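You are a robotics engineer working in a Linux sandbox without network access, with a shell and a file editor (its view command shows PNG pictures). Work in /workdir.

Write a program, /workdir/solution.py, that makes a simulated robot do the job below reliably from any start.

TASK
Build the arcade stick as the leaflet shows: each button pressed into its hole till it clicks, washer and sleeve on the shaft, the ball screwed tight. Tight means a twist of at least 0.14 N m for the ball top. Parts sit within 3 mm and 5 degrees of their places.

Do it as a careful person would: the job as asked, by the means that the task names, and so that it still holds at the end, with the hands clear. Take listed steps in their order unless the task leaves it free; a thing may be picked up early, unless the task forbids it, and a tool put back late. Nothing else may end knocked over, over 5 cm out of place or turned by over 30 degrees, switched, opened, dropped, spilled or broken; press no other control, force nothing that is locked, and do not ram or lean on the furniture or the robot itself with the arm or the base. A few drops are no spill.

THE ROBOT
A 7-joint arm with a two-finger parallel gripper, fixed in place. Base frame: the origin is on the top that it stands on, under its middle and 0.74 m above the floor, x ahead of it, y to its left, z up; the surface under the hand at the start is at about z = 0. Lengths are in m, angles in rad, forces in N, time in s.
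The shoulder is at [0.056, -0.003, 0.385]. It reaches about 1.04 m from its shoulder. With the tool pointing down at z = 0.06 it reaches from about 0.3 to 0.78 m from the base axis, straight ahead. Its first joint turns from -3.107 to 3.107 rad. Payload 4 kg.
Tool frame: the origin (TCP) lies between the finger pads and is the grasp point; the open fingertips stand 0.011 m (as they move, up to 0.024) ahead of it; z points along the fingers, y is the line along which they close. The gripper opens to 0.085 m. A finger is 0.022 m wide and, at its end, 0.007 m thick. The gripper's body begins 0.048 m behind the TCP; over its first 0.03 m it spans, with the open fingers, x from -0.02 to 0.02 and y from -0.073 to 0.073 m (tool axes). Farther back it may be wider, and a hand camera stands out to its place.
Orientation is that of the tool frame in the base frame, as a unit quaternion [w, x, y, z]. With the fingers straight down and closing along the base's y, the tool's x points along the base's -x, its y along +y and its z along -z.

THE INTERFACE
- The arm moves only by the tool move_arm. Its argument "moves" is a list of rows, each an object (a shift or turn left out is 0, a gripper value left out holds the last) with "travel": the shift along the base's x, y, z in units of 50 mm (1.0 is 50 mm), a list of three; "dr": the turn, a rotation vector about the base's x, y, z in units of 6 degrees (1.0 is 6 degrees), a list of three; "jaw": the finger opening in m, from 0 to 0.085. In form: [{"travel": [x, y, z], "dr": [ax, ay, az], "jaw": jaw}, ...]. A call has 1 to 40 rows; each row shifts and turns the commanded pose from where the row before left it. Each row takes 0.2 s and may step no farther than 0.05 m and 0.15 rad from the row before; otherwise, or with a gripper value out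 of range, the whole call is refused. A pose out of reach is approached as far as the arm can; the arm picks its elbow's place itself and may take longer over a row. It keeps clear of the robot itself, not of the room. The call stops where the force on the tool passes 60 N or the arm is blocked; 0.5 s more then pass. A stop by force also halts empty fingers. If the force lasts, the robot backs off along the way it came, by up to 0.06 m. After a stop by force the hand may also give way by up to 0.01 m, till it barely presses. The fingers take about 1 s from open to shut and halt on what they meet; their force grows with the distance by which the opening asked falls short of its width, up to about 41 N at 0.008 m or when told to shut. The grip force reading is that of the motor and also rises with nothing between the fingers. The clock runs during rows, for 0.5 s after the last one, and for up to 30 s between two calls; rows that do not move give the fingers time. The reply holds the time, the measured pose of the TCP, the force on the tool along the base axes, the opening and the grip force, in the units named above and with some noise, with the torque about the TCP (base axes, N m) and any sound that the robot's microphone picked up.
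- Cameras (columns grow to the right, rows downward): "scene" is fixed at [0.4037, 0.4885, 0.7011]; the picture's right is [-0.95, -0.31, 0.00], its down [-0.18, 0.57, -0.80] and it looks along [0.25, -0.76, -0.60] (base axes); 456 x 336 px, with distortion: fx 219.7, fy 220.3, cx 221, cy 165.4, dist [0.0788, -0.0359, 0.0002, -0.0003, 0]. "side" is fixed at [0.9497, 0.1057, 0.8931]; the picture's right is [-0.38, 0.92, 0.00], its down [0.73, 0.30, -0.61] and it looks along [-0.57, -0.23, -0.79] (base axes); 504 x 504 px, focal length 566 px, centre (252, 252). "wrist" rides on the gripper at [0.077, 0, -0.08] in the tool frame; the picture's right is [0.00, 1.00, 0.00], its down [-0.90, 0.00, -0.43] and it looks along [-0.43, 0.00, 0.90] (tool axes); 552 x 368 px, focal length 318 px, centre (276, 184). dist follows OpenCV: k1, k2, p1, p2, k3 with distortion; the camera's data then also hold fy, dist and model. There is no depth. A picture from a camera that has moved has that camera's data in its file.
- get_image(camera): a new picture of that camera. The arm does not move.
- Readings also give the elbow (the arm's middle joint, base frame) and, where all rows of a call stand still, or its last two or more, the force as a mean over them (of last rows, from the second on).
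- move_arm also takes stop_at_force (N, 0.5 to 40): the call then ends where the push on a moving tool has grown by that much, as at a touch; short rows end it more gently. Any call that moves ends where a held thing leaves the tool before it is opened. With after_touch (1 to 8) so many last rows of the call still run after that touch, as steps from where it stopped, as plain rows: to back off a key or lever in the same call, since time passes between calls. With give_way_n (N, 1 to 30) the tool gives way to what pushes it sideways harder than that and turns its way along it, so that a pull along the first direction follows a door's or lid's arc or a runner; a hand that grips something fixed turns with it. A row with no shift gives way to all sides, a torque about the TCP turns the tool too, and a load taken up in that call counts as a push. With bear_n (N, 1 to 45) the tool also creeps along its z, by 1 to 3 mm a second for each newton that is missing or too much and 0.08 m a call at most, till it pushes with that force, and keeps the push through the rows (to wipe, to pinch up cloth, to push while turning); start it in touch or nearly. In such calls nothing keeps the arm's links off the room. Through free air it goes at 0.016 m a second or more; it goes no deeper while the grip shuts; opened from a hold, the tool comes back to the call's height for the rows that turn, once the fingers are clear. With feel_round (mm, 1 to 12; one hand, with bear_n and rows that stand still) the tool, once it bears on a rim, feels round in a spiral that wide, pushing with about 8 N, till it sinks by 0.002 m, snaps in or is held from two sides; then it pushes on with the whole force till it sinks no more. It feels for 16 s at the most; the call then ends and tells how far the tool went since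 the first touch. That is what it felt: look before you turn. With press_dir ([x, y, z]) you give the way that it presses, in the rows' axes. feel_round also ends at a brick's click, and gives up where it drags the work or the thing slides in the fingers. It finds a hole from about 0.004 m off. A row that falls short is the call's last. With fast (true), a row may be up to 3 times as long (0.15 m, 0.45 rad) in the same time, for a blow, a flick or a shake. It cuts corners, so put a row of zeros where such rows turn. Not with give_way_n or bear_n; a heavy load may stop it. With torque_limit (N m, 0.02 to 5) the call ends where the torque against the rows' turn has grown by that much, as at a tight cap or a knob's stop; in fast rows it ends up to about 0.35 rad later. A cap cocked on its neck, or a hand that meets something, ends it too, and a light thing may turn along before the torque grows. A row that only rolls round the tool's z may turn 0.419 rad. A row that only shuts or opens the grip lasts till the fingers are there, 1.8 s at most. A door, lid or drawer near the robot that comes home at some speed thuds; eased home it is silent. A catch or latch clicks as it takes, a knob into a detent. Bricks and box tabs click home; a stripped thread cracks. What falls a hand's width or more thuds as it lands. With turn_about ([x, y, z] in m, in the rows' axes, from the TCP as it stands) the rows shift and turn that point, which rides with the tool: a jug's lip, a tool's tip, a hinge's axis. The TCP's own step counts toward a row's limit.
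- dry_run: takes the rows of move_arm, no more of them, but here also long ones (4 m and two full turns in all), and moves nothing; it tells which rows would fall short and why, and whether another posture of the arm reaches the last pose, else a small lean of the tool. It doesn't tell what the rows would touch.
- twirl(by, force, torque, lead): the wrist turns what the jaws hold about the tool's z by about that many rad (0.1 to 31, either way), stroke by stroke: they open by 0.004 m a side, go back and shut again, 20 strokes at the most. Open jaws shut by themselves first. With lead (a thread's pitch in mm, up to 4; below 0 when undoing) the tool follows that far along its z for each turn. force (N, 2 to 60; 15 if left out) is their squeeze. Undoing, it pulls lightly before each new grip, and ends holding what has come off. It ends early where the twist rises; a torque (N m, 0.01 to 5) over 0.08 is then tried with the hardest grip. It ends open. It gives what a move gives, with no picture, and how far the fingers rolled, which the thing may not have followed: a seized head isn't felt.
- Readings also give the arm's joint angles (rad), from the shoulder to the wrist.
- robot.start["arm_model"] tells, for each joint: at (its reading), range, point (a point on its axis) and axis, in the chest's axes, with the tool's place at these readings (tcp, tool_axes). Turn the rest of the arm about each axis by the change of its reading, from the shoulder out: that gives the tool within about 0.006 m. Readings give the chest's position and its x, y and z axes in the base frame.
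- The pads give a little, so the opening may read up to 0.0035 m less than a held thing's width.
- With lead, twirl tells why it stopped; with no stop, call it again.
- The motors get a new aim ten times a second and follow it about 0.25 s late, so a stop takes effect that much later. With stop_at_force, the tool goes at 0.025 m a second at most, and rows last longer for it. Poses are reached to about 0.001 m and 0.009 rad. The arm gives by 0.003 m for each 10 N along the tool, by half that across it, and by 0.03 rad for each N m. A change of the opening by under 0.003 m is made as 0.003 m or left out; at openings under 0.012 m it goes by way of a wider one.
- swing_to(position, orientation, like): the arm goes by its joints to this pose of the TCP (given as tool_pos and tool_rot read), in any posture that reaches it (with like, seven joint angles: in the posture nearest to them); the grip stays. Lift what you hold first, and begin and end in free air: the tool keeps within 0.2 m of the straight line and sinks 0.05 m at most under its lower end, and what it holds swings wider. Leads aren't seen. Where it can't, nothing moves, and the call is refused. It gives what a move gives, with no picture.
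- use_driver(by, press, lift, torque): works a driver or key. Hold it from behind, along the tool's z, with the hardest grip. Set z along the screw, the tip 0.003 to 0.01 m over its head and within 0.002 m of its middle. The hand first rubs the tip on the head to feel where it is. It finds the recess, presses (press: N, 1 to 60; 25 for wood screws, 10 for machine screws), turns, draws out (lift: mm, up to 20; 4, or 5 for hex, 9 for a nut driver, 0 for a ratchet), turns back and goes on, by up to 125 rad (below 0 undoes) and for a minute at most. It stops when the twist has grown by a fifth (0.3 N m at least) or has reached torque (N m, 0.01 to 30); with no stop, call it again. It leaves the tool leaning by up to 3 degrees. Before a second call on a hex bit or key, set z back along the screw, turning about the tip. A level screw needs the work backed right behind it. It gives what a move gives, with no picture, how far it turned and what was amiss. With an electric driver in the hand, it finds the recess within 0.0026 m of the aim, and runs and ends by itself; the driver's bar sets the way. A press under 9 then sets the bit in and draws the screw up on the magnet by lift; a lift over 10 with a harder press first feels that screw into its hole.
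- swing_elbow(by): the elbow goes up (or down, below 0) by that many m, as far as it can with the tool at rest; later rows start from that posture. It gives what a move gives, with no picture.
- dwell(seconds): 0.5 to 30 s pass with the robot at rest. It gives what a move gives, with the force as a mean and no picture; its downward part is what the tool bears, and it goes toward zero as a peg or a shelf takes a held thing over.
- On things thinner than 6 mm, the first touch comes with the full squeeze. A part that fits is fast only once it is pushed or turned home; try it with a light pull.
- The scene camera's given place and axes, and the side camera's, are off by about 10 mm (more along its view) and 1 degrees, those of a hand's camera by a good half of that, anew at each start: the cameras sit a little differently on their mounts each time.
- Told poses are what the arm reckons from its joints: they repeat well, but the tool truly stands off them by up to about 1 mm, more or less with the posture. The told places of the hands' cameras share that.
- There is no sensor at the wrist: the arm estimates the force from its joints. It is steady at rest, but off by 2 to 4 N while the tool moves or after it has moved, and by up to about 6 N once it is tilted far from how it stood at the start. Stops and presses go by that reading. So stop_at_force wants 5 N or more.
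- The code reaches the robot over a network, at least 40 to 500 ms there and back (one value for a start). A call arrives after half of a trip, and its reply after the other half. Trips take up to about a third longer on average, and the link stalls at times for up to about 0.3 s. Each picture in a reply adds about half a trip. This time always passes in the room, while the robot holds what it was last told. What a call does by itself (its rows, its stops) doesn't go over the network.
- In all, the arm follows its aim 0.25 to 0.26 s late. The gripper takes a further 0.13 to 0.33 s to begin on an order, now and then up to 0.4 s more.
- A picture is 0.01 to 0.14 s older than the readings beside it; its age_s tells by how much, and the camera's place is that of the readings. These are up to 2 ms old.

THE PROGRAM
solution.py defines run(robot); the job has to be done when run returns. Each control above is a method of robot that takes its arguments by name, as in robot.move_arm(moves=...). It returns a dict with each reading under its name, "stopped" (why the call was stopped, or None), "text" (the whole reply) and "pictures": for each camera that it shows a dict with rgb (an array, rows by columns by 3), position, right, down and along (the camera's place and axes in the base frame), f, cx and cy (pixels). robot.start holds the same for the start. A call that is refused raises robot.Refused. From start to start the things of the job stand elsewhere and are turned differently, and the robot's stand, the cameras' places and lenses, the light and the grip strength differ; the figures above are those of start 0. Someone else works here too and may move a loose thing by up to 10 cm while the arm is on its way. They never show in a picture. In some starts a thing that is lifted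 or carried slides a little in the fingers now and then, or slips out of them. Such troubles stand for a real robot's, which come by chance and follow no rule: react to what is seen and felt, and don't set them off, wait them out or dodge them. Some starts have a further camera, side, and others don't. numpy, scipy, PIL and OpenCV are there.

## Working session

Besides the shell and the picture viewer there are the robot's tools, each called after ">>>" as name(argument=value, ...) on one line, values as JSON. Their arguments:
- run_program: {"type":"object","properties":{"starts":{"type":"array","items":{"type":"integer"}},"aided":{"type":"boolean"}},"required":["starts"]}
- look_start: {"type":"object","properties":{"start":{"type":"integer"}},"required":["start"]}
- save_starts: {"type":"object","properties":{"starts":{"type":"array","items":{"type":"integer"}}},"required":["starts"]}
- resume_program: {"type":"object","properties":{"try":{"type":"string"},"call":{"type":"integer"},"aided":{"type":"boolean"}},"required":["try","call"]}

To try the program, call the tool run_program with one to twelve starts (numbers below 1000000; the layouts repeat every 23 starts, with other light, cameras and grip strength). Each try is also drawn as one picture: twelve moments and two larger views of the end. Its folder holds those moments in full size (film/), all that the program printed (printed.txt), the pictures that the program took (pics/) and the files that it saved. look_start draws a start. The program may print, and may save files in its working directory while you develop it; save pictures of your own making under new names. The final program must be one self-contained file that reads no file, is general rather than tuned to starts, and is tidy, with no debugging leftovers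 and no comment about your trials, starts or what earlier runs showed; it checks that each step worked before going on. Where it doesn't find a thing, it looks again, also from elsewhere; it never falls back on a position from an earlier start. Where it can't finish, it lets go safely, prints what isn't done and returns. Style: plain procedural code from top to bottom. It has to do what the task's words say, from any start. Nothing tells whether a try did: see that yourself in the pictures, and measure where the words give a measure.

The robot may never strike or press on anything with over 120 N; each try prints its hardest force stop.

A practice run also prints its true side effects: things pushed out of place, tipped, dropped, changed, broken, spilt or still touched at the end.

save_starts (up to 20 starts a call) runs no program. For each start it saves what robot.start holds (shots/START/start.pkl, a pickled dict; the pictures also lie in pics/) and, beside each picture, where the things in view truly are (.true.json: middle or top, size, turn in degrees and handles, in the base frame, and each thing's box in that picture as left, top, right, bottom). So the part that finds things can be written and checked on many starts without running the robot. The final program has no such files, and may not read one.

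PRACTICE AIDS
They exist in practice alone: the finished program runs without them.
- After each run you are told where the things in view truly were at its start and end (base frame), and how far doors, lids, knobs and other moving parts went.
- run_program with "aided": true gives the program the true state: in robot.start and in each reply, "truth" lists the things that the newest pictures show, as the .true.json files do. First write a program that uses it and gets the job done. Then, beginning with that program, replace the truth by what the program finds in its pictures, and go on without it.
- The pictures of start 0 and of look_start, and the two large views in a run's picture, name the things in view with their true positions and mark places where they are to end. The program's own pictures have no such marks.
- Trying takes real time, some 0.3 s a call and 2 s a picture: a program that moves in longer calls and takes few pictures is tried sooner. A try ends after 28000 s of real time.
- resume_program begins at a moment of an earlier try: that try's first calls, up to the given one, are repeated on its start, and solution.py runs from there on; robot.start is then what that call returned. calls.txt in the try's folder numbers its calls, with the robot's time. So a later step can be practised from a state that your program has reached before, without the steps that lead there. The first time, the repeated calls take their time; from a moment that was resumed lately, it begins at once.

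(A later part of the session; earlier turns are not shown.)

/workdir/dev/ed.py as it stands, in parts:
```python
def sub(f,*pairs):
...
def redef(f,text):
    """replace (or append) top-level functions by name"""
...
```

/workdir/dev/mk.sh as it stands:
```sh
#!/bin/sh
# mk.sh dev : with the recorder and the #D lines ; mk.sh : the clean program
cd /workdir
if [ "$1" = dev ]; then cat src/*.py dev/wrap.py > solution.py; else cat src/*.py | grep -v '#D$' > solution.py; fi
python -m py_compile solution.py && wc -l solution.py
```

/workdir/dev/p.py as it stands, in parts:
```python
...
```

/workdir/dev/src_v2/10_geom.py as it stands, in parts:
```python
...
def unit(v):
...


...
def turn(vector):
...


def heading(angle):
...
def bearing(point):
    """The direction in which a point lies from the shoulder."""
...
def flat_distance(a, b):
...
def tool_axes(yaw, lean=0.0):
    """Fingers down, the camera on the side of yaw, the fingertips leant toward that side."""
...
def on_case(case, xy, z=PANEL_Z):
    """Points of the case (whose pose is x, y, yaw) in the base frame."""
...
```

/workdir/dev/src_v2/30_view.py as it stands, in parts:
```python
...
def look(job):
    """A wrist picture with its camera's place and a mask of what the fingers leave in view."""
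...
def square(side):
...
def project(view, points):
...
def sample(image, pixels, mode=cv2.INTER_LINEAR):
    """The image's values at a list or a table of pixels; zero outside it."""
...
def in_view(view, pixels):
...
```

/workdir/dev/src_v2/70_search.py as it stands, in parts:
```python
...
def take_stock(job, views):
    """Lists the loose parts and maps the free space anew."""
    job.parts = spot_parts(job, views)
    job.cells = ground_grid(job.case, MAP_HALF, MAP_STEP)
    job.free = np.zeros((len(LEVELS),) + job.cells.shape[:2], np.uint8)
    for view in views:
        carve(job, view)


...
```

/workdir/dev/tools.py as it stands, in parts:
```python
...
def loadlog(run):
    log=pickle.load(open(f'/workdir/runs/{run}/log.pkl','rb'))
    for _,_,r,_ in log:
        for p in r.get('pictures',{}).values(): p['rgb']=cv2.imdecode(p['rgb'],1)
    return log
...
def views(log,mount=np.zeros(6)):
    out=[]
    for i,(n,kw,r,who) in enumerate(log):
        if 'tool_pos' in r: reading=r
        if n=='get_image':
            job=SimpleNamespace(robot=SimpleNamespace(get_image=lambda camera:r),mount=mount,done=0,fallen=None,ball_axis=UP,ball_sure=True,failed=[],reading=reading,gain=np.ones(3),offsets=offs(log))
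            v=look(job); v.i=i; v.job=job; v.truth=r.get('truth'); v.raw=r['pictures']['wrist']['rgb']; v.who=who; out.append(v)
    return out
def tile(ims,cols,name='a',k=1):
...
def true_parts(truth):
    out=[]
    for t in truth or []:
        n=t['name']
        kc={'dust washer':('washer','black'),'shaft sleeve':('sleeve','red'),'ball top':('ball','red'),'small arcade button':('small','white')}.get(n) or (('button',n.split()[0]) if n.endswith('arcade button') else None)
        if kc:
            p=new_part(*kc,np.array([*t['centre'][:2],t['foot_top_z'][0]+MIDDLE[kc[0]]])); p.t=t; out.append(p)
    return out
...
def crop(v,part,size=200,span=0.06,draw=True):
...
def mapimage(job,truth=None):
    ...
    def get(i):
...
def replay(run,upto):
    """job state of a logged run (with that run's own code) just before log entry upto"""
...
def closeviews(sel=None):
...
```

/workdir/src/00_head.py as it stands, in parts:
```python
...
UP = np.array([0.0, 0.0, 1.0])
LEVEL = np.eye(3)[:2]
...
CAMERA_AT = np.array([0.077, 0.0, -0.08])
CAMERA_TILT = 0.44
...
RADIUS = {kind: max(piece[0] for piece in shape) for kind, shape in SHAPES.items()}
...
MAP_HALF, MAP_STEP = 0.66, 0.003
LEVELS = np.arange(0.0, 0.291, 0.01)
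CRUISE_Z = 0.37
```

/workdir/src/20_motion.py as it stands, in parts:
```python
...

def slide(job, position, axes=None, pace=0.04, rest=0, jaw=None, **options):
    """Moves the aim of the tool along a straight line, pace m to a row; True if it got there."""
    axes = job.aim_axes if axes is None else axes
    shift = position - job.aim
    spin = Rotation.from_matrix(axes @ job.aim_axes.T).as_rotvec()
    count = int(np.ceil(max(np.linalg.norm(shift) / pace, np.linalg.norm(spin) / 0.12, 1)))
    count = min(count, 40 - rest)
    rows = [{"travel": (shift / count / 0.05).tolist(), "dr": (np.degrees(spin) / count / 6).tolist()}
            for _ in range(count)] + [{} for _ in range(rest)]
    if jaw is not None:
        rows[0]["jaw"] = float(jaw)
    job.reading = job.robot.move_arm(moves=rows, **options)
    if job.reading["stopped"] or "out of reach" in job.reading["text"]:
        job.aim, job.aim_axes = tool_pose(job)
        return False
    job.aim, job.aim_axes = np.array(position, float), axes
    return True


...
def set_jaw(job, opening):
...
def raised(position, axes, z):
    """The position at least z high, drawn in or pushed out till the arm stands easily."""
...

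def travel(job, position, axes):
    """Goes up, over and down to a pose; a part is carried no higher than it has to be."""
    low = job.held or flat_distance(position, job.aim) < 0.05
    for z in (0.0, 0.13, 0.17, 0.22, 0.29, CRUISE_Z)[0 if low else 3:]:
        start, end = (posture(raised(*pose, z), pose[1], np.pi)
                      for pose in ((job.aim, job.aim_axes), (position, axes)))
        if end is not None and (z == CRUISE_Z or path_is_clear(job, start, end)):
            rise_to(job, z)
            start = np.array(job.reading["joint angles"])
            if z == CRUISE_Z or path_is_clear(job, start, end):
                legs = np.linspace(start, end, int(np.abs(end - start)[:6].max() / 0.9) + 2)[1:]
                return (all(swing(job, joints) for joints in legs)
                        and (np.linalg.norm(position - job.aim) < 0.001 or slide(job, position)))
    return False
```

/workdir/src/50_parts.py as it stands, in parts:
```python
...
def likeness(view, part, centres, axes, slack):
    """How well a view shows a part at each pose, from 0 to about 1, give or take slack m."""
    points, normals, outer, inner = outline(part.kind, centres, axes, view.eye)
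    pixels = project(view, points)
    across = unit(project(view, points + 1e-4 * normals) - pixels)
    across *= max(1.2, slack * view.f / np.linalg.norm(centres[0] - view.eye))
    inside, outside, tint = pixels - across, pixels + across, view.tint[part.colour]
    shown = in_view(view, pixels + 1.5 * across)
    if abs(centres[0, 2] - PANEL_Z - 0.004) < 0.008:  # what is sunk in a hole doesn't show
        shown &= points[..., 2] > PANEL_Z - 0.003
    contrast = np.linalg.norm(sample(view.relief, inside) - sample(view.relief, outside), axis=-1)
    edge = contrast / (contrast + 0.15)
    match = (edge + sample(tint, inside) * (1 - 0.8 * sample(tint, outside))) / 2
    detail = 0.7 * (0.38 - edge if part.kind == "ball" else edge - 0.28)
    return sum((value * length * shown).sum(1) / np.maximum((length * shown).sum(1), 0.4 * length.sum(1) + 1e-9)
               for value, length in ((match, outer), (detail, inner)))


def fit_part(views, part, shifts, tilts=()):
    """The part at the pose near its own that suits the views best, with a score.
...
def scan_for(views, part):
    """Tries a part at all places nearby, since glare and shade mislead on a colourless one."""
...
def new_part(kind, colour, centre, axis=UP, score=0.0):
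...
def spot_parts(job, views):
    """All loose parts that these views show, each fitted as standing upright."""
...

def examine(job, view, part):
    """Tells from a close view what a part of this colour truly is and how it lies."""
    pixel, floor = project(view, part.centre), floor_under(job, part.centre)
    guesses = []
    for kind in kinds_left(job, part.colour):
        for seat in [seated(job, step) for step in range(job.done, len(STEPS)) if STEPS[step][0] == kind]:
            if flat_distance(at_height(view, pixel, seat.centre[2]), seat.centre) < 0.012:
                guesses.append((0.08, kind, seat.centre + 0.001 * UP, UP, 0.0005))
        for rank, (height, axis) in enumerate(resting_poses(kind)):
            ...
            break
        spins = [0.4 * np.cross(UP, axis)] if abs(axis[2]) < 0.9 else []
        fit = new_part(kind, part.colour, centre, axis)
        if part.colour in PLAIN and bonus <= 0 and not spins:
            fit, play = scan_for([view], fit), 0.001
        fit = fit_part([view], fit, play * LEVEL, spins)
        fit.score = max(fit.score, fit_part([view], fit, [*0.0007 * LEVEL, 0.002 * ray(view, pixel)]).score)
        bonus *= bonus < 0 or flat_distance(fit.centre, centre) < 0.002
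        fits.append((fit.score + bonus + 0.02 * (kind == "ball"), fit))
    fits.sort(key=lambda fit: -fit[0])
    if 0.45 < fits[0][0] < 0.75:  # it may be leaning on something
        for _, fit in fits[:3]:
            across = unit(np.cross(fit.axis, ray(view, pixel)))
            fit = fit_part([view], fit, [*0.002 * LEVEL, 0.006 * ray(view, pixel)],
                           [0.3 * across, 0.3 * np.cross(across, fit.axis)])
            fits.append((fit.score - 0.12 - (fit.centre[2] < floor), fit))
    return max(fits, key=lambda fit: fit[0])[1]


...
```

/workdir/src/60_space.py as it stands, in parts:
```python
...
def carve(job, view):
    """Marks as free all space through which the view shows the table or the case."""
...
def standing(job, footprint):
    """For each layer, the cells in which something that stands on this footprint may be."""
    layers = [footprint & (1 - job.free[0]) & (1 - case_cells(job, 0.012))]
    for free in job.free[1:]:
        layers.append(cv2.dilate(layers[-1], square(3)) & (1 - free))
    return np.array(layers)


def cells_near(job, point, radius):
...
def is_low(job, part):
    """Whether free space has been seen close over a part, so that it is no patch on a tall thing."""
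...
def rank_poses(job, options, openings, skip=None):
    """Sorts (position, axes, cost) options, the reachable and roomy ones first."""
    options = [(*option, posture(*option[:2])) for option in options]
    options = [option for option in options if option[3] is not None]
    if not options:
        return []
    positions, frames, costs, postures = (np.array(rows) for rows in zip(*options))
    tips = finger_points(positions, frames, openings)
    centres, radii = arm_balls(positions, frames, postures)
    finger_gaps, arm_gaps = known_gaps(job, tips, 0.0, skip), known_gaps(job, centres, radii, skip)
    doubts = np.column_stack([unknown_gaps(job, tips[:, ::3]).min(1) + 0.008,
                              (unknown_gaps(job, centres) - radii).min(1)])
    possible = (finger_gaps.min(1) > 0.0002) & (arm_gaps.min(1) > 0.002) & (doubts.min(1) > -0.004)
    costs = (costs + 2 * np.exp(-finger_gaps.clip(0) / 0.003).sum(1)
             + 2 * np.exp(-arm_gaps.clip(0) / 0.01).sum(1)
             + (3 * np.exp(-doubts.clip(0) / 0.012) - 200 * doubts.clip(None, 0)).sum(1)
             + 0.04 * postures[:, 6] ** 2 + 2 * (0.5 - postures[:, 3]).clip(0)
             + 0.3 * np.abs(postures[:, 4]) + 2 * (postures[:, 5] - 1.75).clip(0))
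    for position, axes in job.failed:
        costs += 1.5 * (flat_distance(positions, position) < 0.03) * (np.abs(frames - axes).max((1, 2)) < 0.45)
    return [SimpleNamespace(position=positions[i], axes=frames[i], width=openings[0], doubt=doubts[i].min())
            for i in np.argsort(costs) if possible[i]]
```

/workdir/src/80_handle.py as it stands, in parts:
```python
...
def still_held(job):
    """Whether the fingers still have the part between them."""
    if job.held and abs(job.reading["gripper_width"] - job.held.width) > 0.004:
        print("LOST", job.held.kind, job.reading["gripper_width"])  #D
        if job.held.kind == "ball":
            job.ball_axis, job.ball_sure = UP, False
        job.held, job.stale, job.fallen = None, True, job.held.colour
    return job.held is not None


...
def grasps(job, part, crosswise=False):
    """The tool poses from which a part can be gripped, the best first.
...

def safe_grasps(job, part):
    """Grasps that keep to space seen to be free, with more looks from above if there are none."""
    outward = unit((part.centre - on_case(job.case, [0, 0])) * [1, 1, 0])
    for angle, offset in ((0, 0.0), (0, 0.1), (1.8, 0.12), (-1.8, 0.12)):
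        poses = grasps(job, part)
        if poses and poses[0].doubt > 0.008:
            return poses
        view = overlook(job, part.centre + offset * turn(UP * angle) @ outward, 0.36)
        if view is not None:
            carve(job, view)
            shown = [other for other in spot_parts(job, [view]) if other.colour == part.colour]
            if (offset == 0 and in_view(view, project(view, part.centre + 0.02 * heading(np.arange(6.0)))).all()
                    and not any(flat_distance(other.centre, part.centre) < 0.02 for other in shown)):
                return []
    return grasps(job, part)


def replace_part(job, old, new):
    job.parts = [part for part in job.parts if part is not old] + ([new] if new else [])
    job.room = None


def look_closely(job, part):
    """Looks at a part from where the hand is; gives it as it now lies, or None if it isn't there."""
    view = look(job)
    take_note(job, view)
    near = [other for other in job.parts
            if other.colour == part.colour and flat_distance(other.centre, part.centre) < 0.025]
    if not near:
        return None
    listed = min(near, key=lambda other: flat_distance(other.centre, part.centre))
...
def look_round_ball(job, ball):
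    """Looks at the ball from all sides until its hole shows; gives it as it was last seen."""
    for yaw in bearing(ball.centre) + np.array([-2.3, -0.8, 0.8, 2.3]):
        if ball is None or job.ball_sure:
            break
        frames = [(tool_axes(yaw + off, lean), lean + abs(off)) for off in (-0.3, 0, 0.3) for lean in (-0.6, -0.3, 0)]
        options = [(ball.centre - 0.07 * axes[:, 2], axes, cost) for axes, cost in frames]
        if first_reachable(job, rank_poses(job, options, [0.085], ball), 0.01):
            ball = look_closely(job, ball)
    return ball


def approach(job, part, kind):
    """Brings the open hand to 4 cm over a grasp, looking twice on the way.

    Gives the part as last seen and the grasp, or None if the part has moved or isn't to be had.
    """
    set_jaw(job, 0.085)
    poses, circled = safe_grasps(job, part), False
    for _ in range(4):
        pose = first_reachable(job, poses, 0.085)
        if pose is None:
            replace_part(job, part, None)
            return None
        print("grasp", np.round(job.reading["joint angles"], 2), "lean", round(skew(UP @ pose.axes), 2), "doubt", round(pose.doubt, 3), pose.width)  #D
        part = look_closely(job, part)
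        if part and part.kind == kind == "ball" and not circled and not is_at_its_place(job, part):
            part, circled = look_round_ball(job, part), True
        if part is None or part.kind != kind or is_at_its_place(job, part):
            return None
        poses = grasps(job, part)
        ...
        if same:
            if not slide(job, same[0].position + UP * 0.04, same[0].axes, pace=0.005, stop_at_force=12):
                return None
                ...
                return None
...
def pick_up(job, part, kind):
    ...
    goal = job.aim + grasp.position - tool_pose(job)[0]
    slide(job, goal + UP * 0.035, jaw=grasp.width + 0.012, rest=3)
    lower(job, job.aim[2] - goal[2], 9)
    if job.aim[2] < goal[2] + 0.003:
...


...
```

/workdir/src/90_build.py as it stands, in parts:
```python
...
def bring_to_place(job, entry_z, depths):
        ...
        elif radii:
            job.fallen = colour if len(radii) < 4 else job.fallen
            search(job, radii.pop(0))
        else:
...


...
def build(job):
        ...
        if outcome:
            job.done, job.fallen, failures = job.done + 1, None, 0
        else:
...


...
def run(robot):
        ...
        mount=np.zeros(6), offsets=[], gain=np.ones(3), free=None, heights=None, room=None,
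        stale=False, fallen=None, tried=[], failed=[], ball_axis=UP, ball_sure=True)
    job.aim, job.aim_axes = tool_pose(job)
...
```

```bash
cd /workdir/dev && python p.py 018_start18 27 72 all | cut -c1-130 | grep -v "swing_to"; cat > t1.py <<'EOF'
from tools import *
run=sys.argv[1]; n=int(sys.argv[2])
job=replay(run,n)
log=loadlog(run)
T={}
for l in log:
    for t in l[2].get('truth') or []: T.setdefault(t['name'],t)
T=list(T.values())
for t in T:
    if 'arcade b' not in t['name'] and 'size' in t: print(t['name'],t['centre'],t.get('size'),t['yaw'])
for p in job.parts: print(p.colour,p.kind,p.centre,round(p.score,2),is_low(job,p))
im=mapimage(job,T)
c=np.int32((np.array(eval(sys.argv[3]))-job.cells[0,0,:2])/MAP_STEP)
a=cv2.resize(im[c[0]-61:c[0]+61,c[1]-69:c[1]+69],(828,736),interpolation=cv2.INTER_NEAREST)
pics=[l[2]['pictures']['wrist']['rgb'] for l in log[:n] if l[0]=='get_image']
tile([np.hstack([a,np.vstack([pics[-4],pics[-1]])])],1)
EOF
python t1.py 018_start18 38 "(0.19,-0.40)"
```

```text
27 STEP 0 small white 59.4
28 move_arm ['set_jaw', 'approach', 'pick_up'] [0.5494, -0.3465, 0.3963] [-2.0, 0.7, -0.8] 0.0851 []
30 get_image ['look', 'overlook', 'safe_grasps'] None None None []
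32 get_image ['look', 'overlook', 'safe_grasps'] None None None []
34 get_image ['look', 'overlook', 'safe_grasps'] None None None []
36 get_image ['look', 'overlook', 'safe_grasps'] None None None []
37 move_arm ['set_jaw', 'search', 'bring_to_place'] [0.1754, -0.328, 0.4092] [0.8, -1.6, -1.9] 0.0851 []
38 get_image ['look', 'search', 'bring_to_place'] None None None []
40 get_image ['look', 'overlook', 'search'] None None None []
42 get_image ['look', 'overlook', 'views_round'] None None None []
44 get_image ['look', 'overlook', 'views_round'] None None None []
46 get_image ['look', 'overlook', 'views_round'] None None None []
48 get_image ['look', 'overlook', 'views_round'] None None None []
51 get_image ['look', 'overlook', 'views_round'] None None None []
53 get_image ['look', 'overlook', 'views_round'] None None None []
55 get_image ['look', 'overlook', 'views_round'] None None None []
56 move_arm ['set_jaw', 'approach', 'pick_up'] [0.5548, -0.3455, 0.3961] [-1.9, 0.7, -0.3] 0.0851 []
58 get_image ['look', 'overlook', 'safe_grasps'] None None None []
60 get_image ['look', 'overlook', 'safe_grasps'] None None None []
62 get_image ['look', 'overlook', 'safe_grasps'] None None None []
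64 get_image ['look', 'overlook', 'safe_grasps'] None None None []
65 move_arm ['set_jaw', 'approach', 'pick_up'] [0.175, -0.328, 0.4093] [0.1, -0.2, -2.5] 0.0851 []
67 get_image ['look', 'overlook', 'safe_grasps'] None None None []
70 move_arm ['slide', 'travel', 'first_reachable'] [-0.2486, -0.2196, 0.1237] [-1.2, 2.0, -0.4] 0.0851 []
71 grasp [-2.49  0.64  0.05  2.09 -0.07  0.42  1.12] lean 0.0 doubt 0.031 0.027000000000000003
72 get_image ['look', 'look_closely', 'approach'] None None None []
arcade stick case [0.476, -0.111, 0.047] [0.29, 0.2, 0.094] -92.0
dust washer [0.637, -0.292, 0.016] [0.04, 0.04, 0.003] -100.0
shaft sleeve [0.41, -0.357, 0.012] [0.014, 0.014, 0.024] 53.0
ball top [0.651, -0.193, 0.016] [0.035, 0.035, 0.032] -26.0
washer rest [0.637, -0.292, 0.007] [0.06, 0.048, 0.014] -100.0
arcade stick leaflet [0.5, -0.544, 0.133] [0.42, 0.193, 0.265] 177.0
teal cover [0.2, -0.22, 0.014] [0.019, 0.018, 0.028] -90.0
black lotion top [0.183, -0.32, 0.053] [0.023, 0.023, 0.092] 90.0
long-spouted pump top [-0.24, -0.35, 0.089] [0.033, 0.033, 0.16] 120.0
teal-banded bottle [-0.265, -0.19, 0.046] [0.031, 0.031, 0.091] 180.0
red-banded bottle [-0.195, -0.24, 0.046] [0.031, 0.031, 0.091] 180.0
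black-banded bottle [-0.195, -0.165, 0.046] [0.031, 0.031, 0.091] 180.0
round sanitiser bottle [-0.24, -0.35, 0.079] [0.074, 0.072, 0.158] 120.0
teal mist top [0.087, -0.32, 0.054] [0.023, 0.023, 0.094] 90.0
red mist top [0.135, -0.32, 0.054] [0.023, 0.023, 0.094] 90.0
drying stand [0.134, -0.319, 0.04] [0.15, 0.07, 0.08] -179.0
red cover [0.135, -0.2, 0.014] [0.019, 0.018, 0.028] -90.0
red sleeve [ 0.4094 -0.3571  0.0123] 1.07 True
blue button [ 0.2869 -0.3772  0.02  ] 1.06 True
black washer [ 0.6375 -0.2918  0.0155] 1.02 True
green button [ 0.7931 -0.1576  0.02  ] 1.01 True
blue button [ 0.282  -0.1864  0.02  ] 1.01 True
red button [ 0.5793 -0.3825  0.02  ] 0.99 True
yellow button [ 0.6675 -0.3669  0.02  ] 0.96 True
red button [ 0.2845 -0.0732  0.02  ] 0.95 True
green button [ 0.3547 -0.302   0.02  ] 0.95 True
red button [ 0.6517 -0.1921  0.02  ] 0.95 True
yellow button [ 0.5398 -0.309   0.02  ] 0.91 True
black washer [ 0.1513 -0.3179  0.0155] 0.75 False
red sleeve [ 0.1313 -0.1974  0.0123] 0.73 True
```

View /workdir/view/a.png

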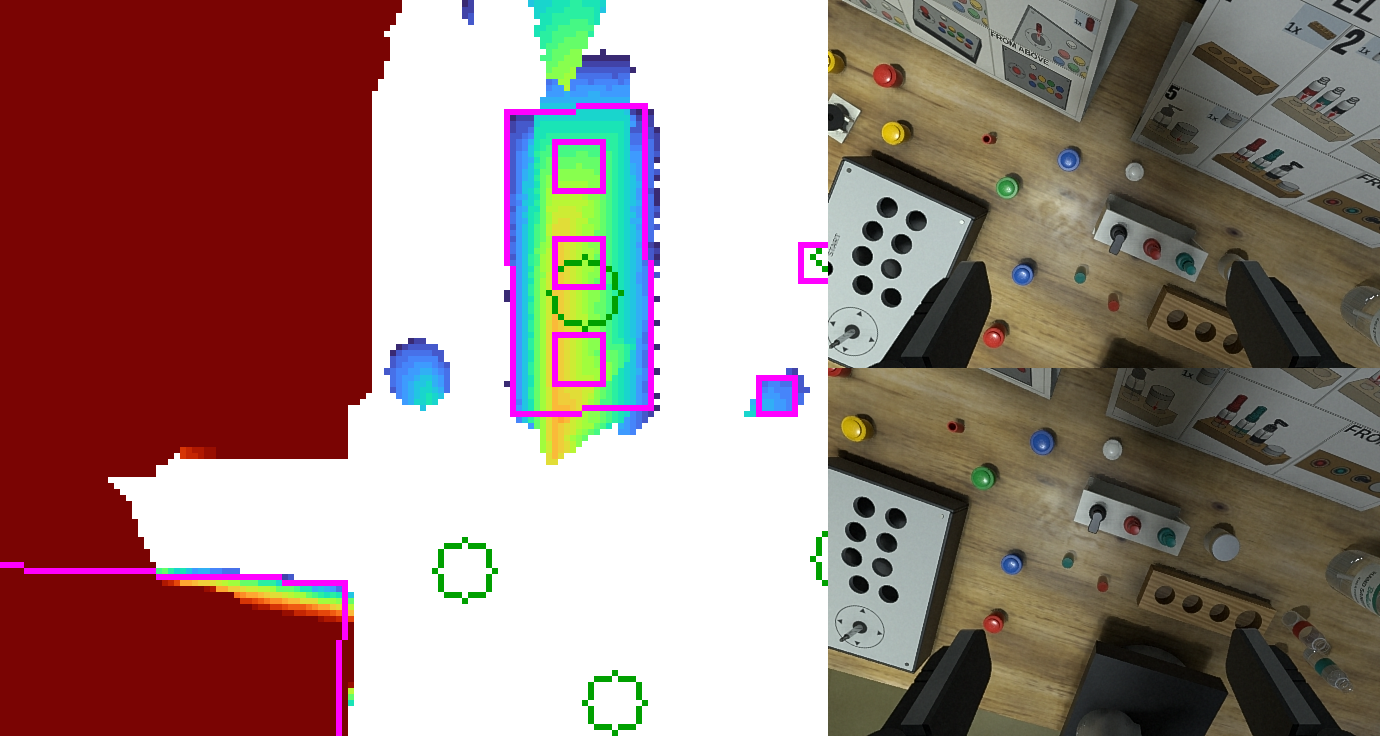

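```bash
cd /workdir/dev && ls ../shots | head -30 | tr '\n' ' '; ls ../shots/18/pics; python - <<'EOF'
import cv2,numpy as np,glob
ims=[cv2.imread(glob.glob(f'/workdir/shots/{s}/pics/*scene.png')[0]) for s in (0,18,21,5)]
ims=[cv2.resize(i,(684,504),interpolation=cv2.INTER_CUBIC) for i in ims]
cv2.imwrite('/workdir/view/a.png',np.vstack([np.hstack(ims[:2]),np.hstack(ims[2:])]))
EOF
```

```text
0 1 10 11 12 13 14 15 16 17 18 19 2 20 21 22 3 4 5 6 7 8 9 000_scene.json
000_scene.png
000_scene.true.json
000_side.json
000_side.png
000_side.true.json
000_wrist.json
000_wrist.png
000_wrist.true.json
```

View /workdir/view/a.png

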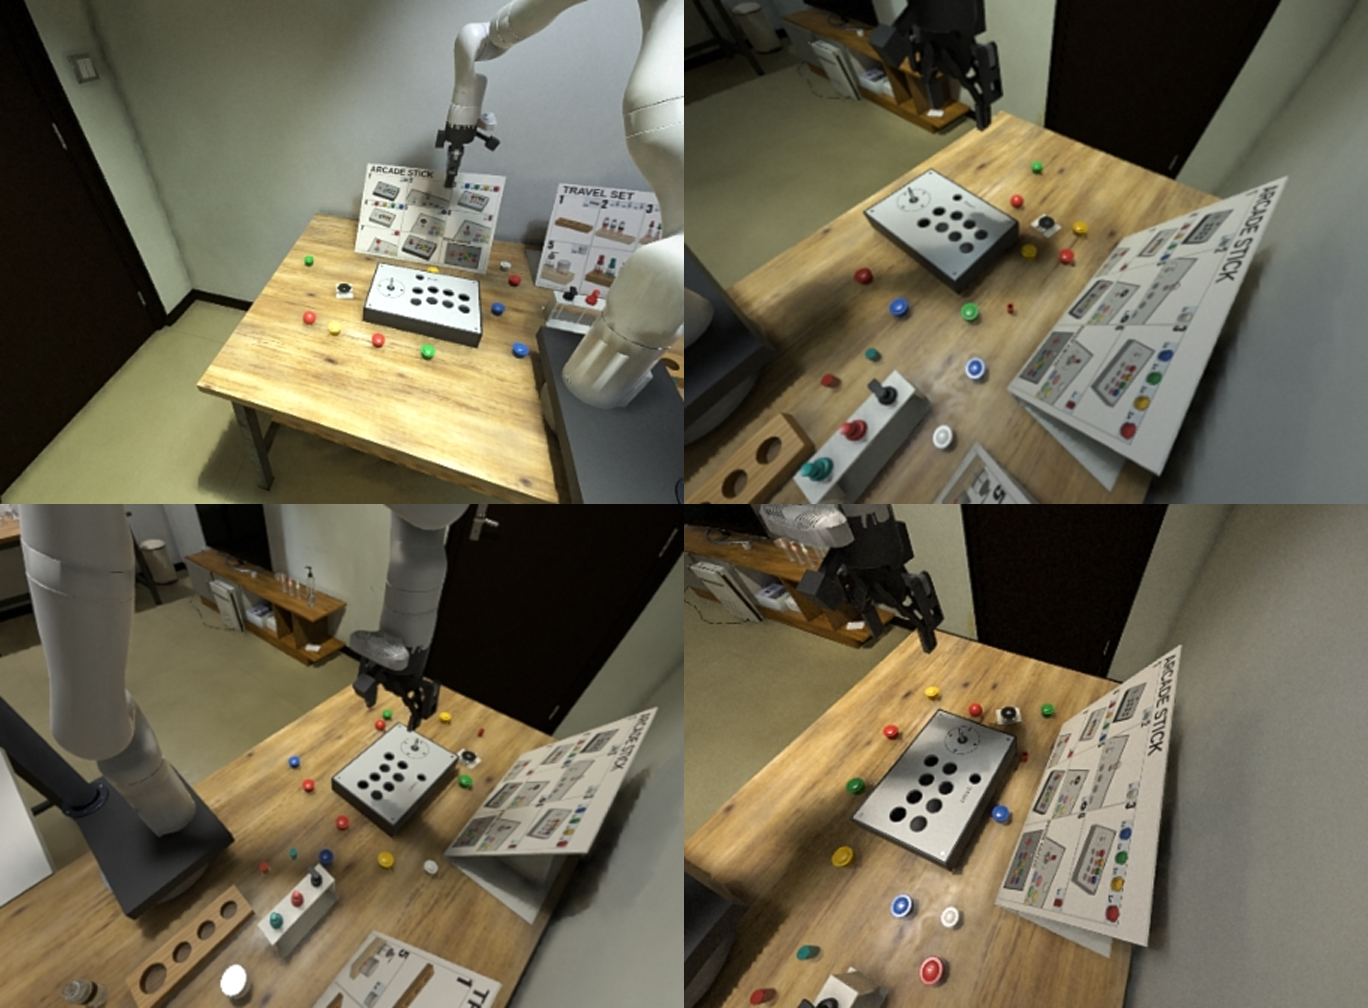

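```bash
cd /workdir/dev && python - <<'EOF'
from ed import *
redef('70_search','''
def overlook(job, target, over=None):
    """A view of a place on the table from high up, or None.

    The camera stays near the case, unless it is to be over a given point: there it feels its way.
    """
    middle = on_case(job.case, [0, 0], 0.5)
    away = ((target if over is None else over) - middle) * [1, 1, 0]
    near = middle + unit(away) * min(np.linalg.norm(away), 0.28)
    eye = near if over is None else middle + away
    way = bearing(eye)
    for lean in np.arange(-0.1, 1.0, 0.05):
        axes = tool_axes(way, lean)
        position = raised(eye - axes @ CAMERA_AT, axes, CRUISE_Z)
        ahead = (target - position - axes @ CAMERA_AT) @ heading(way)
        if lean - CAMERA_TILT + 0.1 > np.arctan2(ahead, 0.5):
            break
    halfway = raised(position + near - eye, axes, CRUISE_Z)
    if not travel(job, halfway, axes):
        return None
    if flat_distance(position, halfway) > 0.01 and not slide(job, position, **GUARDED):
        slide(job, halfway)
    return look(job)
''')
redef('80_handle','''
def safe_grasps(job, part):
    """Grasps that keep to space seen to be free, with looks from over what is in the way if need be."""
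    near = cells_near(job, part.centre, 0.08)
    toward = unit(job.heights[near] @ (job.cells[near] - part.centre) * [1, 1, 0])
    for angle, offset in ((0, 0.0), (0, 0.11), (1.7, 0.11), (-1.7, 0.11)):
        poses = grasps(job, part)
        if poses and poses[0].doubt > 0.008:
            return poses
        view = overlook(job, part.centre, part.centre + offset * turn(UP * angle) @ toward)
        if view is not None:
            carve(job, view)
            shown = [other for other in spot_parts(job, [view]) if other.colour == part.colour]
            if (offset == 0 and in_view(view, project(view, part.centre + 0.02 * heading(np.arange(6.0)))).all()
                    and not any(flat_distance(other.centre, part.centre) < 0.02 for other in shown)):
                return []
    return grasps(job, part)


def first_reachable(job, poses, height):
    """Travels to height over the first of these poses that the arm can get down to."""
    for pose in poses[:36]:
        holding = job.held is not None
        hover = raised(pose.position, pose.axes, pose.position[2] + height)
        if travel(job, hover, pose.axes, **(GUARDED if pose.doubt < 0.008 else {})):
            return pose
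        if job.reading["stopped"] or (holding and not still_held(job)):
            break
    return None
''')
sub('80_handle','''    set_jaw(job, 0.085)
    poses, circled''','''    set_jaw(job, 2 * RADIUS[kind] + 0.012)
    poses, circled''',
'''            if not slide(job, same[0].position + UP * 0.04, same[0].axes, pace=0.005, stop_at_force=12):''',
'''            if not slide(job, same[0].position + UP * 0.04, same[0].axes, jaw=same[0].width + 0.012, **GUARDED):''',
'rank_poses(job, options, [0.085], ball)','rank_poses(job, options, [job.reading["gripper_width"]], ball)',
'''    slide(job, goal + UP * 0.035, jaw=grasp.width + 0.012, rest=3)
''','''    slide(job, goal + UP * 0.035)
''')
sub('90_build','pace=0.005, stop_at_force=12','**GUARDED','''            job.fallen = colour if len(radii) < 4 else job.fallen
''','''            if len(radii) < 4:
                job.fallen, job.daring = colour, job.daring + 0.006
''','job.done, job.fallen, failures = job.done + 1, None, 0','job.done, job.fallen, job.daring, failures = job.done + 1, None, 0.0, 0','stale=False, fallen=None,','stale=False, fallen=None, daring=0.0,')
sub('20_motion','def travel(job, position, axes):','def travel(job, position, axes, **descent):','or slide(job, position)))','or slide(job, position, **descent)))',
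'pace=0.04, rest=0, jaw=None','pace=0.04, jaw=None','''    count = min(count, 40 - rest)
''','''    count = min(count, 40)
''',' + [{} for _ in range(rest)]','')
sub('00_head','CRUISE_Z = 0.37\n','CRUISE_Z = 0.37\nGUARDED = {"pace": 0.005, "stop_at_force": 12}\n')
sub('60_space','cv2.dilate(layers[-1], square(3))','cv2.dilate(layers[-1], square(9 if z < 0.13 else 3))','for free in job.free[1:]:','for free, z in zip(job.free[1:], LEVELS[1:]):','(doubts.min(1) > -0.004)','(doubts.min(1) > -0.004 - job.daring)',
'"""For each layer, the cells in which something that stands on this footprint may be."""','"""For each layer, the cells that a thing standing on this footprint may fill or overhang."""')
sub('70_search','''    job.parts = spot_parts(job, views)
''','''    job.parts = [part for part in spot_parts(job, views) if flat_distance(part.centre, job.case) < MAP_HALF]
''')
EOF
grep -n "rest=" ../src/*.py; sed -i 's/failed=\[\],/failed=[],daring=0,/' tools.py; ./mk.sh dev; python p.py 018_start8 | grep -v "hold\|case \[\|pressed\|snap\|twirl\|pushed to\|bore" | cut -c1-150 | grep -v "seen.*button"; python p.py 018_start22 420 450 | cut -c1-200;  python p.py 018_start0 143 156 | cut -c1-200
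```

```text
../src/90_build.py:209:        robot=robot, reading=robot.start, done=0, case=None, parts=[], rest=None, held=None,
1620 solution.py
29 STEP 0 small white 58.1
37 grasp [-0.91  0.74  0.03  1.84  0.15  0.55  1.73] lean -0.1 doubt 0.023 0.027000000000000003
39 seen white small [ 0.3127 -0.386   0.02  ] [0. 0. 1.] 0.93
42 seen white small [ 0.3128 -0.3862  0.02  ] [0. 0. 1.] 0.73
67 STEP 1 button red 130.8
72 grasp [-0.56  0.57  0.    2.33  0.    0.24  0.35] lean 0.0 doubt 0.073 0.033
102 STEP 2 button yellow 175.4
109 grasp [-0.76  0.72  0.33  2.1   0.78  0.13  1.46] lean -0.4 doubt 0.01 0.033
140 STEP 3 button green 240.4
145 grasp [-0.73  0.57  0.01  2.4  -0.03  0.28  0.04] lean -0.1 doubt 0.023 0.033
175 STEP 4 button blue 285.8
180 grasp [-0.86  0.76  0.04  1.92  0.3   0.81  0.4 ] lean -0.4 doubt 0.015 0.033
186 grasp [-0.74  0.71  0.06  2.09  0.56  0.62  0.57] lean -0.4 doubt 0.015 0.033
216 STEP 5 button blue 338.4
221 grasp [-1.    0.66  0.01  2.03 -0.01  0.45  0.36] lean 0.0 doubt 0.04 0.033
251 STEP 6 button green 383.1
256 grasp [-0.35  1.02  0.01  1.13 -0.01  1.    0.19] lean 0.0 doubt 0.138 0.033
286 STEP 7 button yellow 428.0
292 grasp [-0.15  1.09 -0.01  0.96  0.01  1.09  0.17] lean 0.0 doubt 0.08 0.033
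321 STEP 8 button red 476.6
326 grasp [-0.56  0.94  0.    1.37  0.41  0.81  1.48] lean -0.3 doubt 0.02 0.033
328 seen red ball [ 0.5081 -0.3944  0.0148] [0. 0. 1.] 0.89
334 grasp [-0.81  0.82 -0.02  1.63  0.02  0.69  1.9 ] lean 0.0 doubt 0.035 0.033
336 seen red ball [ 0.4158 -0.3628  0.0148] [0. 0. 1.] 0.86
344 grasp [-1.14  0.73  0.07  2.26  0.25  0.64  0.17] lean -0.5 doubt 0.012 0.0134
346 seen red sleeve [ 0.0724 -0.1832  0.0051] [0.54 0.83 0.14] 0.6
352 grasp [-0.39  1.31  0.02  0.49 -0.1   1.16 -2.72] lean -0.2 doubt 0.057 0.0134
354 seen red sleeve [ 0.7809 -0.2744  0.0123] [0. 0. 1.] 1.08
380 grasp [-0.64  0.89  0.02  1.47  0.21  0.65  2.21] lean -0.2 doubt 0.011 0.033
382 seen red ball [ 0.5075 -0.3944  0.0148] [0. 0. 1.] 0.87
392 grasp [-0.81  0.82 -0.02  1.62  0.03  0.7   2.42] lean 0.0 doubt 0.032 0.033
394 seen red ball [ 0.4176 -0.3632  0.0148] [0. 0. 1.] 0.8
402 grasp [-0.84  0.72  0.12  2.37  0.52  0.5   0.21] lean -0.5 doubt 0.014 0.0134
404 seen red sleeve [ 0.0653 -0.1981  0.0067] [0.32 0.95 0.  ] 0.62
411 grasp [-0.34  1.31 -0.03  0.5   0.11  1.15  2.73] lean -0.2 doubt 0.061 0.0134
413 seen red sleeve [ 0.781  -0.2747  0.0123] [0. 0. 1.] 0.99
439 grasp [-0.54  0.94  0.04  1.38  0.37  0.8   1.5 ] lean -0.3 doubt 0.023 0.033
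441 seen red ball [ 0.5078 -0.3942  0.0148] [0. 0. 1.] 0.88
447 grasp [-0.84  0.74 -0.1   1.86  0.31  0.36  2.66] lean -0.2 doubt 0.022 0.033
478 STEP 9 washer black 746.4
484 grasp [-0.45  1.29  0.04  0.51 -0.04  1.34  0.02] lean 0.0 doubt 0.072 0.04
486 seen black washer [ 0.6981 -0.3117  0.0155] [0. 0. 1.] 0.96
488 grasp [-0.46  1.29 -0.01  0.52  0.01  1.33  0.7 ] lean 0.0 doubt 0.077 0.04
490 seen black washer [ 0.6983 -0.312   0.0155] [0. 0. 1.] 1.08
493 seen black washer [ 0.6983 -0.3117  0.0155] [0. 0. 1.] 0.96
517 on shaft washer 0.91 [ 0.8 -0.   0. ]
518 STEP 10 sleeve red 797.8
524 grasp [-0.37  1.29  0.03  0.54 -0.07  1.12  0.22] lean 0.2 doubt 0.05 0.0134
526 seen red sleeve [ 0.7806 -0.2745  0.0123] [0. 0. 1.] 0.91
529 seen red sleeve [ 0.7805 -0.2752  0.0123] [0. 0. 1.] 1.02
552 on shaft sleeve 0.82 [ 0.7 -0.6  0. ]
553 STEP 11 ball red 841.6
558 grasp [-0.36  1.01  0.09  1.42  0.74  0.83 -2.08] lean 0.6 doubt 0.016 0.035
560 seen red ball [ 0.5076 -0.3939  0.0148] [0. 0. 1.] 0.92
564 seen red ball [ 0.5076 -0.394   0.0148] [0. 0. 1.] 0.91
574 park ball lean 0.6 [-0.  0.  1.] [0.544 0.058 0.075]
578 move_arm ['slide', 'lower', 'set_down'] [0.5439, 0.0575, 0.0291] [0.6, -0.4, 0.9] 0.0338 ['stopped in row 11: the force on the tool changed by as 
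588 grasp [ 0.09  0.81 -0.03  1.69  0.04  0.64  0.85] lean 0.0 doubt 0.171 0.035
590 seen red ball [0.5509 0.0559 0.0148] [0. 0. 1.] 0.81
594 seen red ball [0.5513 0.0565 0.0148] [0. 0. 1.] 0.84
630 move_arm ['slide', 'lower', 'press_on'] [0.4768, -0.0783, 0.1402] [1.2, 1.4, 0.3] 0.0 ['stopped in row 16: the force on the tool changed by as muc
631 ball proud -0.0003
634 The arcade stick is built.
427 hold [ 0.6 -0.  20.2] ([-0.6, 1.0, 20.2], -0.2, 0.84) ([-3.5, 0.7, 24.6], -0.21, 0.98)
428 case [ 0.5171 -0.2547 -3.1118  0.0559] shift [  1.8  -0.6 -16.6]
431 hold [-0.6  1.  20.2] ([0.1, 1.6, 20.2], -0.2, 0.92) ([-2.3, 0.8, 23.5], -0.19, 1.01)
432 case [ 0.517  -0.2551 -3.112   0.056 ] shift [ 0.4 -0.2 -6.4]
434 move_arm ['slide', 'lower', 'push_in'] [0.6094, -0.2492, 0.115] [-2.2, -0.1, 0.1] 0.0141 ['stopped in row 17: the force on the tool changed by as much as was asked; the commanded pose now lies on 
435 pushed to 0.0829 of 0.059 [-2.2, -0.1, 0.1]
436 NOTE caught sleeve 0.0829
437 move_arm ['push_in', 'bring_to_place', 'slip_on_shaft'] [0.6083, -0.2502, 0.0907] [2.8, 8.8, 6.2] 0.0133 ['the tool went since the first touch: [-0.0009, -0.0008, -0.0005]']
438 move_arm ['slide', 'lower', 'push_in'] [0.6082, -0.2498, 0.0908] [-1.2, 0.1, 1.1] 0.0133 ['stopped in row 1: the force on the tool changed by as much as was asked; the commanded pose now lies on t
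439 pushed to 0.0587 of 0.059 [-1.2, 0.1, 1.1]
445 on shaft sleeve 0.95 [ 0.6 -0.8  0. ]
446 STEP 11 ball red 629.1
145 hold [ 0.9 -0.  17.2] ([0.6, 0.1, 17.2], -0.1, 0.82) ([0.3, 0.1, 17.6], -0.08, 0.84)
146 case [ 0.3741 -0.2053 -3.1432  0.0548] shift [  0.4  -0.9 -56.8]
149 hold [ 0.6  0.1 17.2] ([2.1, -0.8, 17.2], -0.1, 0.78) ([1.0, -1.1, 18.7], -0.09, 0.79)
150 case [ 0.3743 -0.205  -3.1414  0.0559] shift [-1.  -0.8 -7.5]
153 pushed to 0.0467 of 0.047 [3.9, 0.2, -1.4]
```

```bash
cd /workdir/dev && python - <<'EOF'
from ed import *
sub('50_parts','''def examine(''','''def smoothness(view, ball):
    """Above zero for a true ball, below it where dark lines cross it, as round a button's plunger."""
    radius = RADIUS["ball"] * view.f / np.linalg.norm(ball.centre - view.eye)
    spokes = heading(np.arange(24) * np.pi / 12)[:, None, :2] * np.linspace(0.25, 0.85, 13)[:, None]
    red = sample(view.rgb, project(view, ball.centre) + radius * spokes)[..., 0] + 5
    dips = (np.minimum(red[:, :-4], red[:, 4:]) / red[:, 2:-2] - 1).max(1)
    return min(0.08 - 2 * np.percentile(dips, 78), 0.03)


def examine(''','''        fits.append((fit.score + bonus + 0.02 * (kind == "ball"), fit))
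''','''        fits.append((fit.score + bonus + (smoothness(view, fit) if kind == "ball" else 0), fit))
''','''        for _, fit in fits[:3]:
''','''        for fit in [fit for _, fit in fits if fit.kind != "ball"][:3]:
''')
sub('80_handle','job.held.width) > 0.004:','job.held.width) > 0.003:')
EOF
cat > t4.py <<'EOF'
from tools import *
import collections
S=collections.defaultdict(list)
for n,v in enumerate(closeviews()):
    if n%2!=int(sys.argv[1]): continue
    p=v.part; v.job.done={'small':0,'button':1,'ball':1,'sleeve':1,'washer':9}[p.kind]
    c=np.array(p.t['centre']); 
    f=examine(v.job,v,new_part(p.kind,p.colour,c+[0.002,-0.001,0]))
    S[p.kind].append(f.score)
    tilt=np.degrees(np.arccos(f.axis[2]))
    if f.kind!=p.kind or flat_distance(f.centre,c)>(0.003 if p.t['tilt']<5 else 0.008) or f.score<0.72 or (p.kind!='ball' and abs(tilt-p.t['tilt'])>8): print(v.run,v.i,p.kind,round(p.t['tilt']),'->',f.kind,round(tilt),(f.centre-c)*1000,round(f.score,2))
for k in S: print(k,np.percentile(S[k],[0,5,50]).round(2))
EOF
(python t4.py 0 > o0.txt & python t4.py 1 > o1.txt; wait); cat o0.txt o1.txt
```

```text
014_start4 108 button 0 -> ball 0 [-1.1537 -1.6201  0.8   ] 0.84
015_start11 599 washer 0 -> washer 0 [-0.2021 -0.5501  0.5   ] 0.62
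015_start11 636 washer 0 -> washer 0 [-0.1183 -0.3763  0.5   ] 0.56
015_start9 459 button 118 -> button 115 [-0.3163 -5.7189 -2.5   ] 0.72
015_start9 492 button 118 -> sleeve 86 [ -8.5061   1.2709 -12.6674] 0.88
017_start15 345 button 0 -> sleeve 90 [-7.4276  1.4321 -7.3   ] 0.85
017_start9 330 button 0 -> sleeve 83 [-2.3837 -1.6538 -8.0877] 0.86
small [0.74 0.76 0.88]
button [0.72 0.78 0.87]
washer [0.56 0.72 0.9 ]
sleeve [0.84 0.87 1.06]
ball [0.76 0.77 0.91]
013_start0 39 small 0 -> small 0 [-1.3354 -0.1586  6.    ] 0.72
015_start11 570 washer 0 -> washer 0 [-0.0502 -0.5277  0.5   ] 0.62
015_start9 528 button 118 -> button 116 [-0.2793 -5.7744 -2.5   ] 0.67
017_start11 64 small 0 -> small 0 [-0.8591 -0.2448  6.    ] 0.67
017_start15 80 button 0 -> sleeve 90 [-7.1537  1.0886 -7.3   ] 0.84
017_start17 106 button 0 -> sleeve 90 [-4.0595  3.6763 -7.3   ] 0.84
017_start17 358 button 0 -> sleeve 90 [-5.592   4.3219 -7.3   ] 0.86
017_start17 379 button 0 -> sleeve 90 [-5.6525  4.2139 -7.3   ] 0.93
small [0.67 0.72 0.86]
button [0.67 0.81 0.92]
washer [0.62 0.79 0.9 ]
sleeve [0.87 0.91 1.05]
ball [0.79 0.8  0.91]
```

```bash
cd /workdir/dev && python - <<'EOF'
from ed import *
sub('50_parts','''    return sum((value * length * shown).sum(1) / np.maximum((length * shown).sum(1), 0.4 * length.sum(1) + 1e-9)
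               for value, length in ((match, outer), (detail, inner)))
''','''    least = 0.4 * outer.sum(1) + 1e-9, 0.4 * np.maximum(outer.sum(1), inner.sum(1)) + 1e-9
    return sum((value * length * shown).sum(1) / np.maximum((length * shown).sum(1), floor)
               for value, length, floor in zip((match, detail), (outer, inner), least))
''')
EOF
(python t4.py 0 > o0.txt & python t4.py 1 > o1.txt; wait); cat o0.txt o1.txt
```

```text
013_start6 453 washer 0 -> washer 14 [-0.4256  0.8721  0.1419] 0.85
014_start4 108 button 0 -> ball 0 [-1.1537 -1.6201  0.8   ] 0.84
014_start4 724 washer 0 -> washer 15 [-0.8568 -0.8352  2.022 ] 0.8
015_start11 599 washer 0 -> washer 0 [-0.2021 -0.5501  0.5   ] 0.62
015_start11 636 washer 0 -> washer 0 [-0.1183 -0.3763  0.5   ] 0.56
015_start9 459 button 118 -> button 115 [-0.3163 -5.7189 -2.5   ] 0.72
small [0.74 0.76 0.88]
button [0.72 0.76 0.87]
washer [0.56 0.72 0.9 ]
sleeve [0.84 0.86 1.06]
ball [0.76 0.77 0.91]
013_start0 39 small 0 -> small 0 [-1.3354 -0.1586  6.    ] 0.72
014_start4 720 washer 0 -> washer 10 [-0.4074 -1.046   6.9278] 0.74
015_start11 570 washer 0 -> washer 0 [-0.0502 -0.5277  0.5   ] 0.62
015_start9 528 button 118 -> button 116 [-0.2793 -5.7744 -2.5   ] 0.67
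017_start11 64 small 0 -> small 0 [-0.8591 -0.2448  6.    ] 0.67
small [0.67 0.72 0.86]
button [0.67 0.77 0.91]
washer [0.62 0.75 0.9 ]
sleeve [0.87 0.91 1.05]
ball [0.79 0.8  0.91]
```

```bash
cd /workdir/dev && cat > t2.py <<'EOF'
from tools import *
ims=[]
for v in closeviews(lambda v:(v.run,v.i) in [('013_start6',453),('014_start4',720),('014_start4',724),('015_start11',599),('015_start11',636)]):
    p=v.part; v.job.done=9
    ims.append(crop(v,p,220,span=0.08,draw=False))
    f=fit_part([v],p,0.001*LEVEL); s=scan_for([v],p); g=fit_part([v],s,0.001*LEVEL); print(p.t['tilt'],(f.centre-p.centre)*1000,f.score,(s.centre-p.centre)*1000,g.score)
    ims.append(crop(v,f,220,span=0.08))
    v.raw=np.uint8(np.dstack([v.tint['black']]*3)*255); ims.append(crop(v,g,220,span=0.08))
ims=[ims[j*3+k] for k in range(3) for j in range(5)]
tile(ims,5)
EOF
python t2.py
```

```text
0 [-0.7159  1.0195  0.    ] 0.69835997 [0.  1.5 0. ] 0.6981121
0 [-0.428  -0.6114  0.    ] 0.6155391 [0. 0. 0.] 0.6155391
0 [-0.8235 -1.3877  0.    ] 0.6611209 [-1.5 -1.5  0. ] 0.66098285
0 [-0.3195 -0.5577  0.    ] 0.6134366 [0. 0. 0.] 0.6134366
0 [-0.0389 -0.6054  0.    ] 0.5617696 [0. 0. 0.] 0.5617696
```

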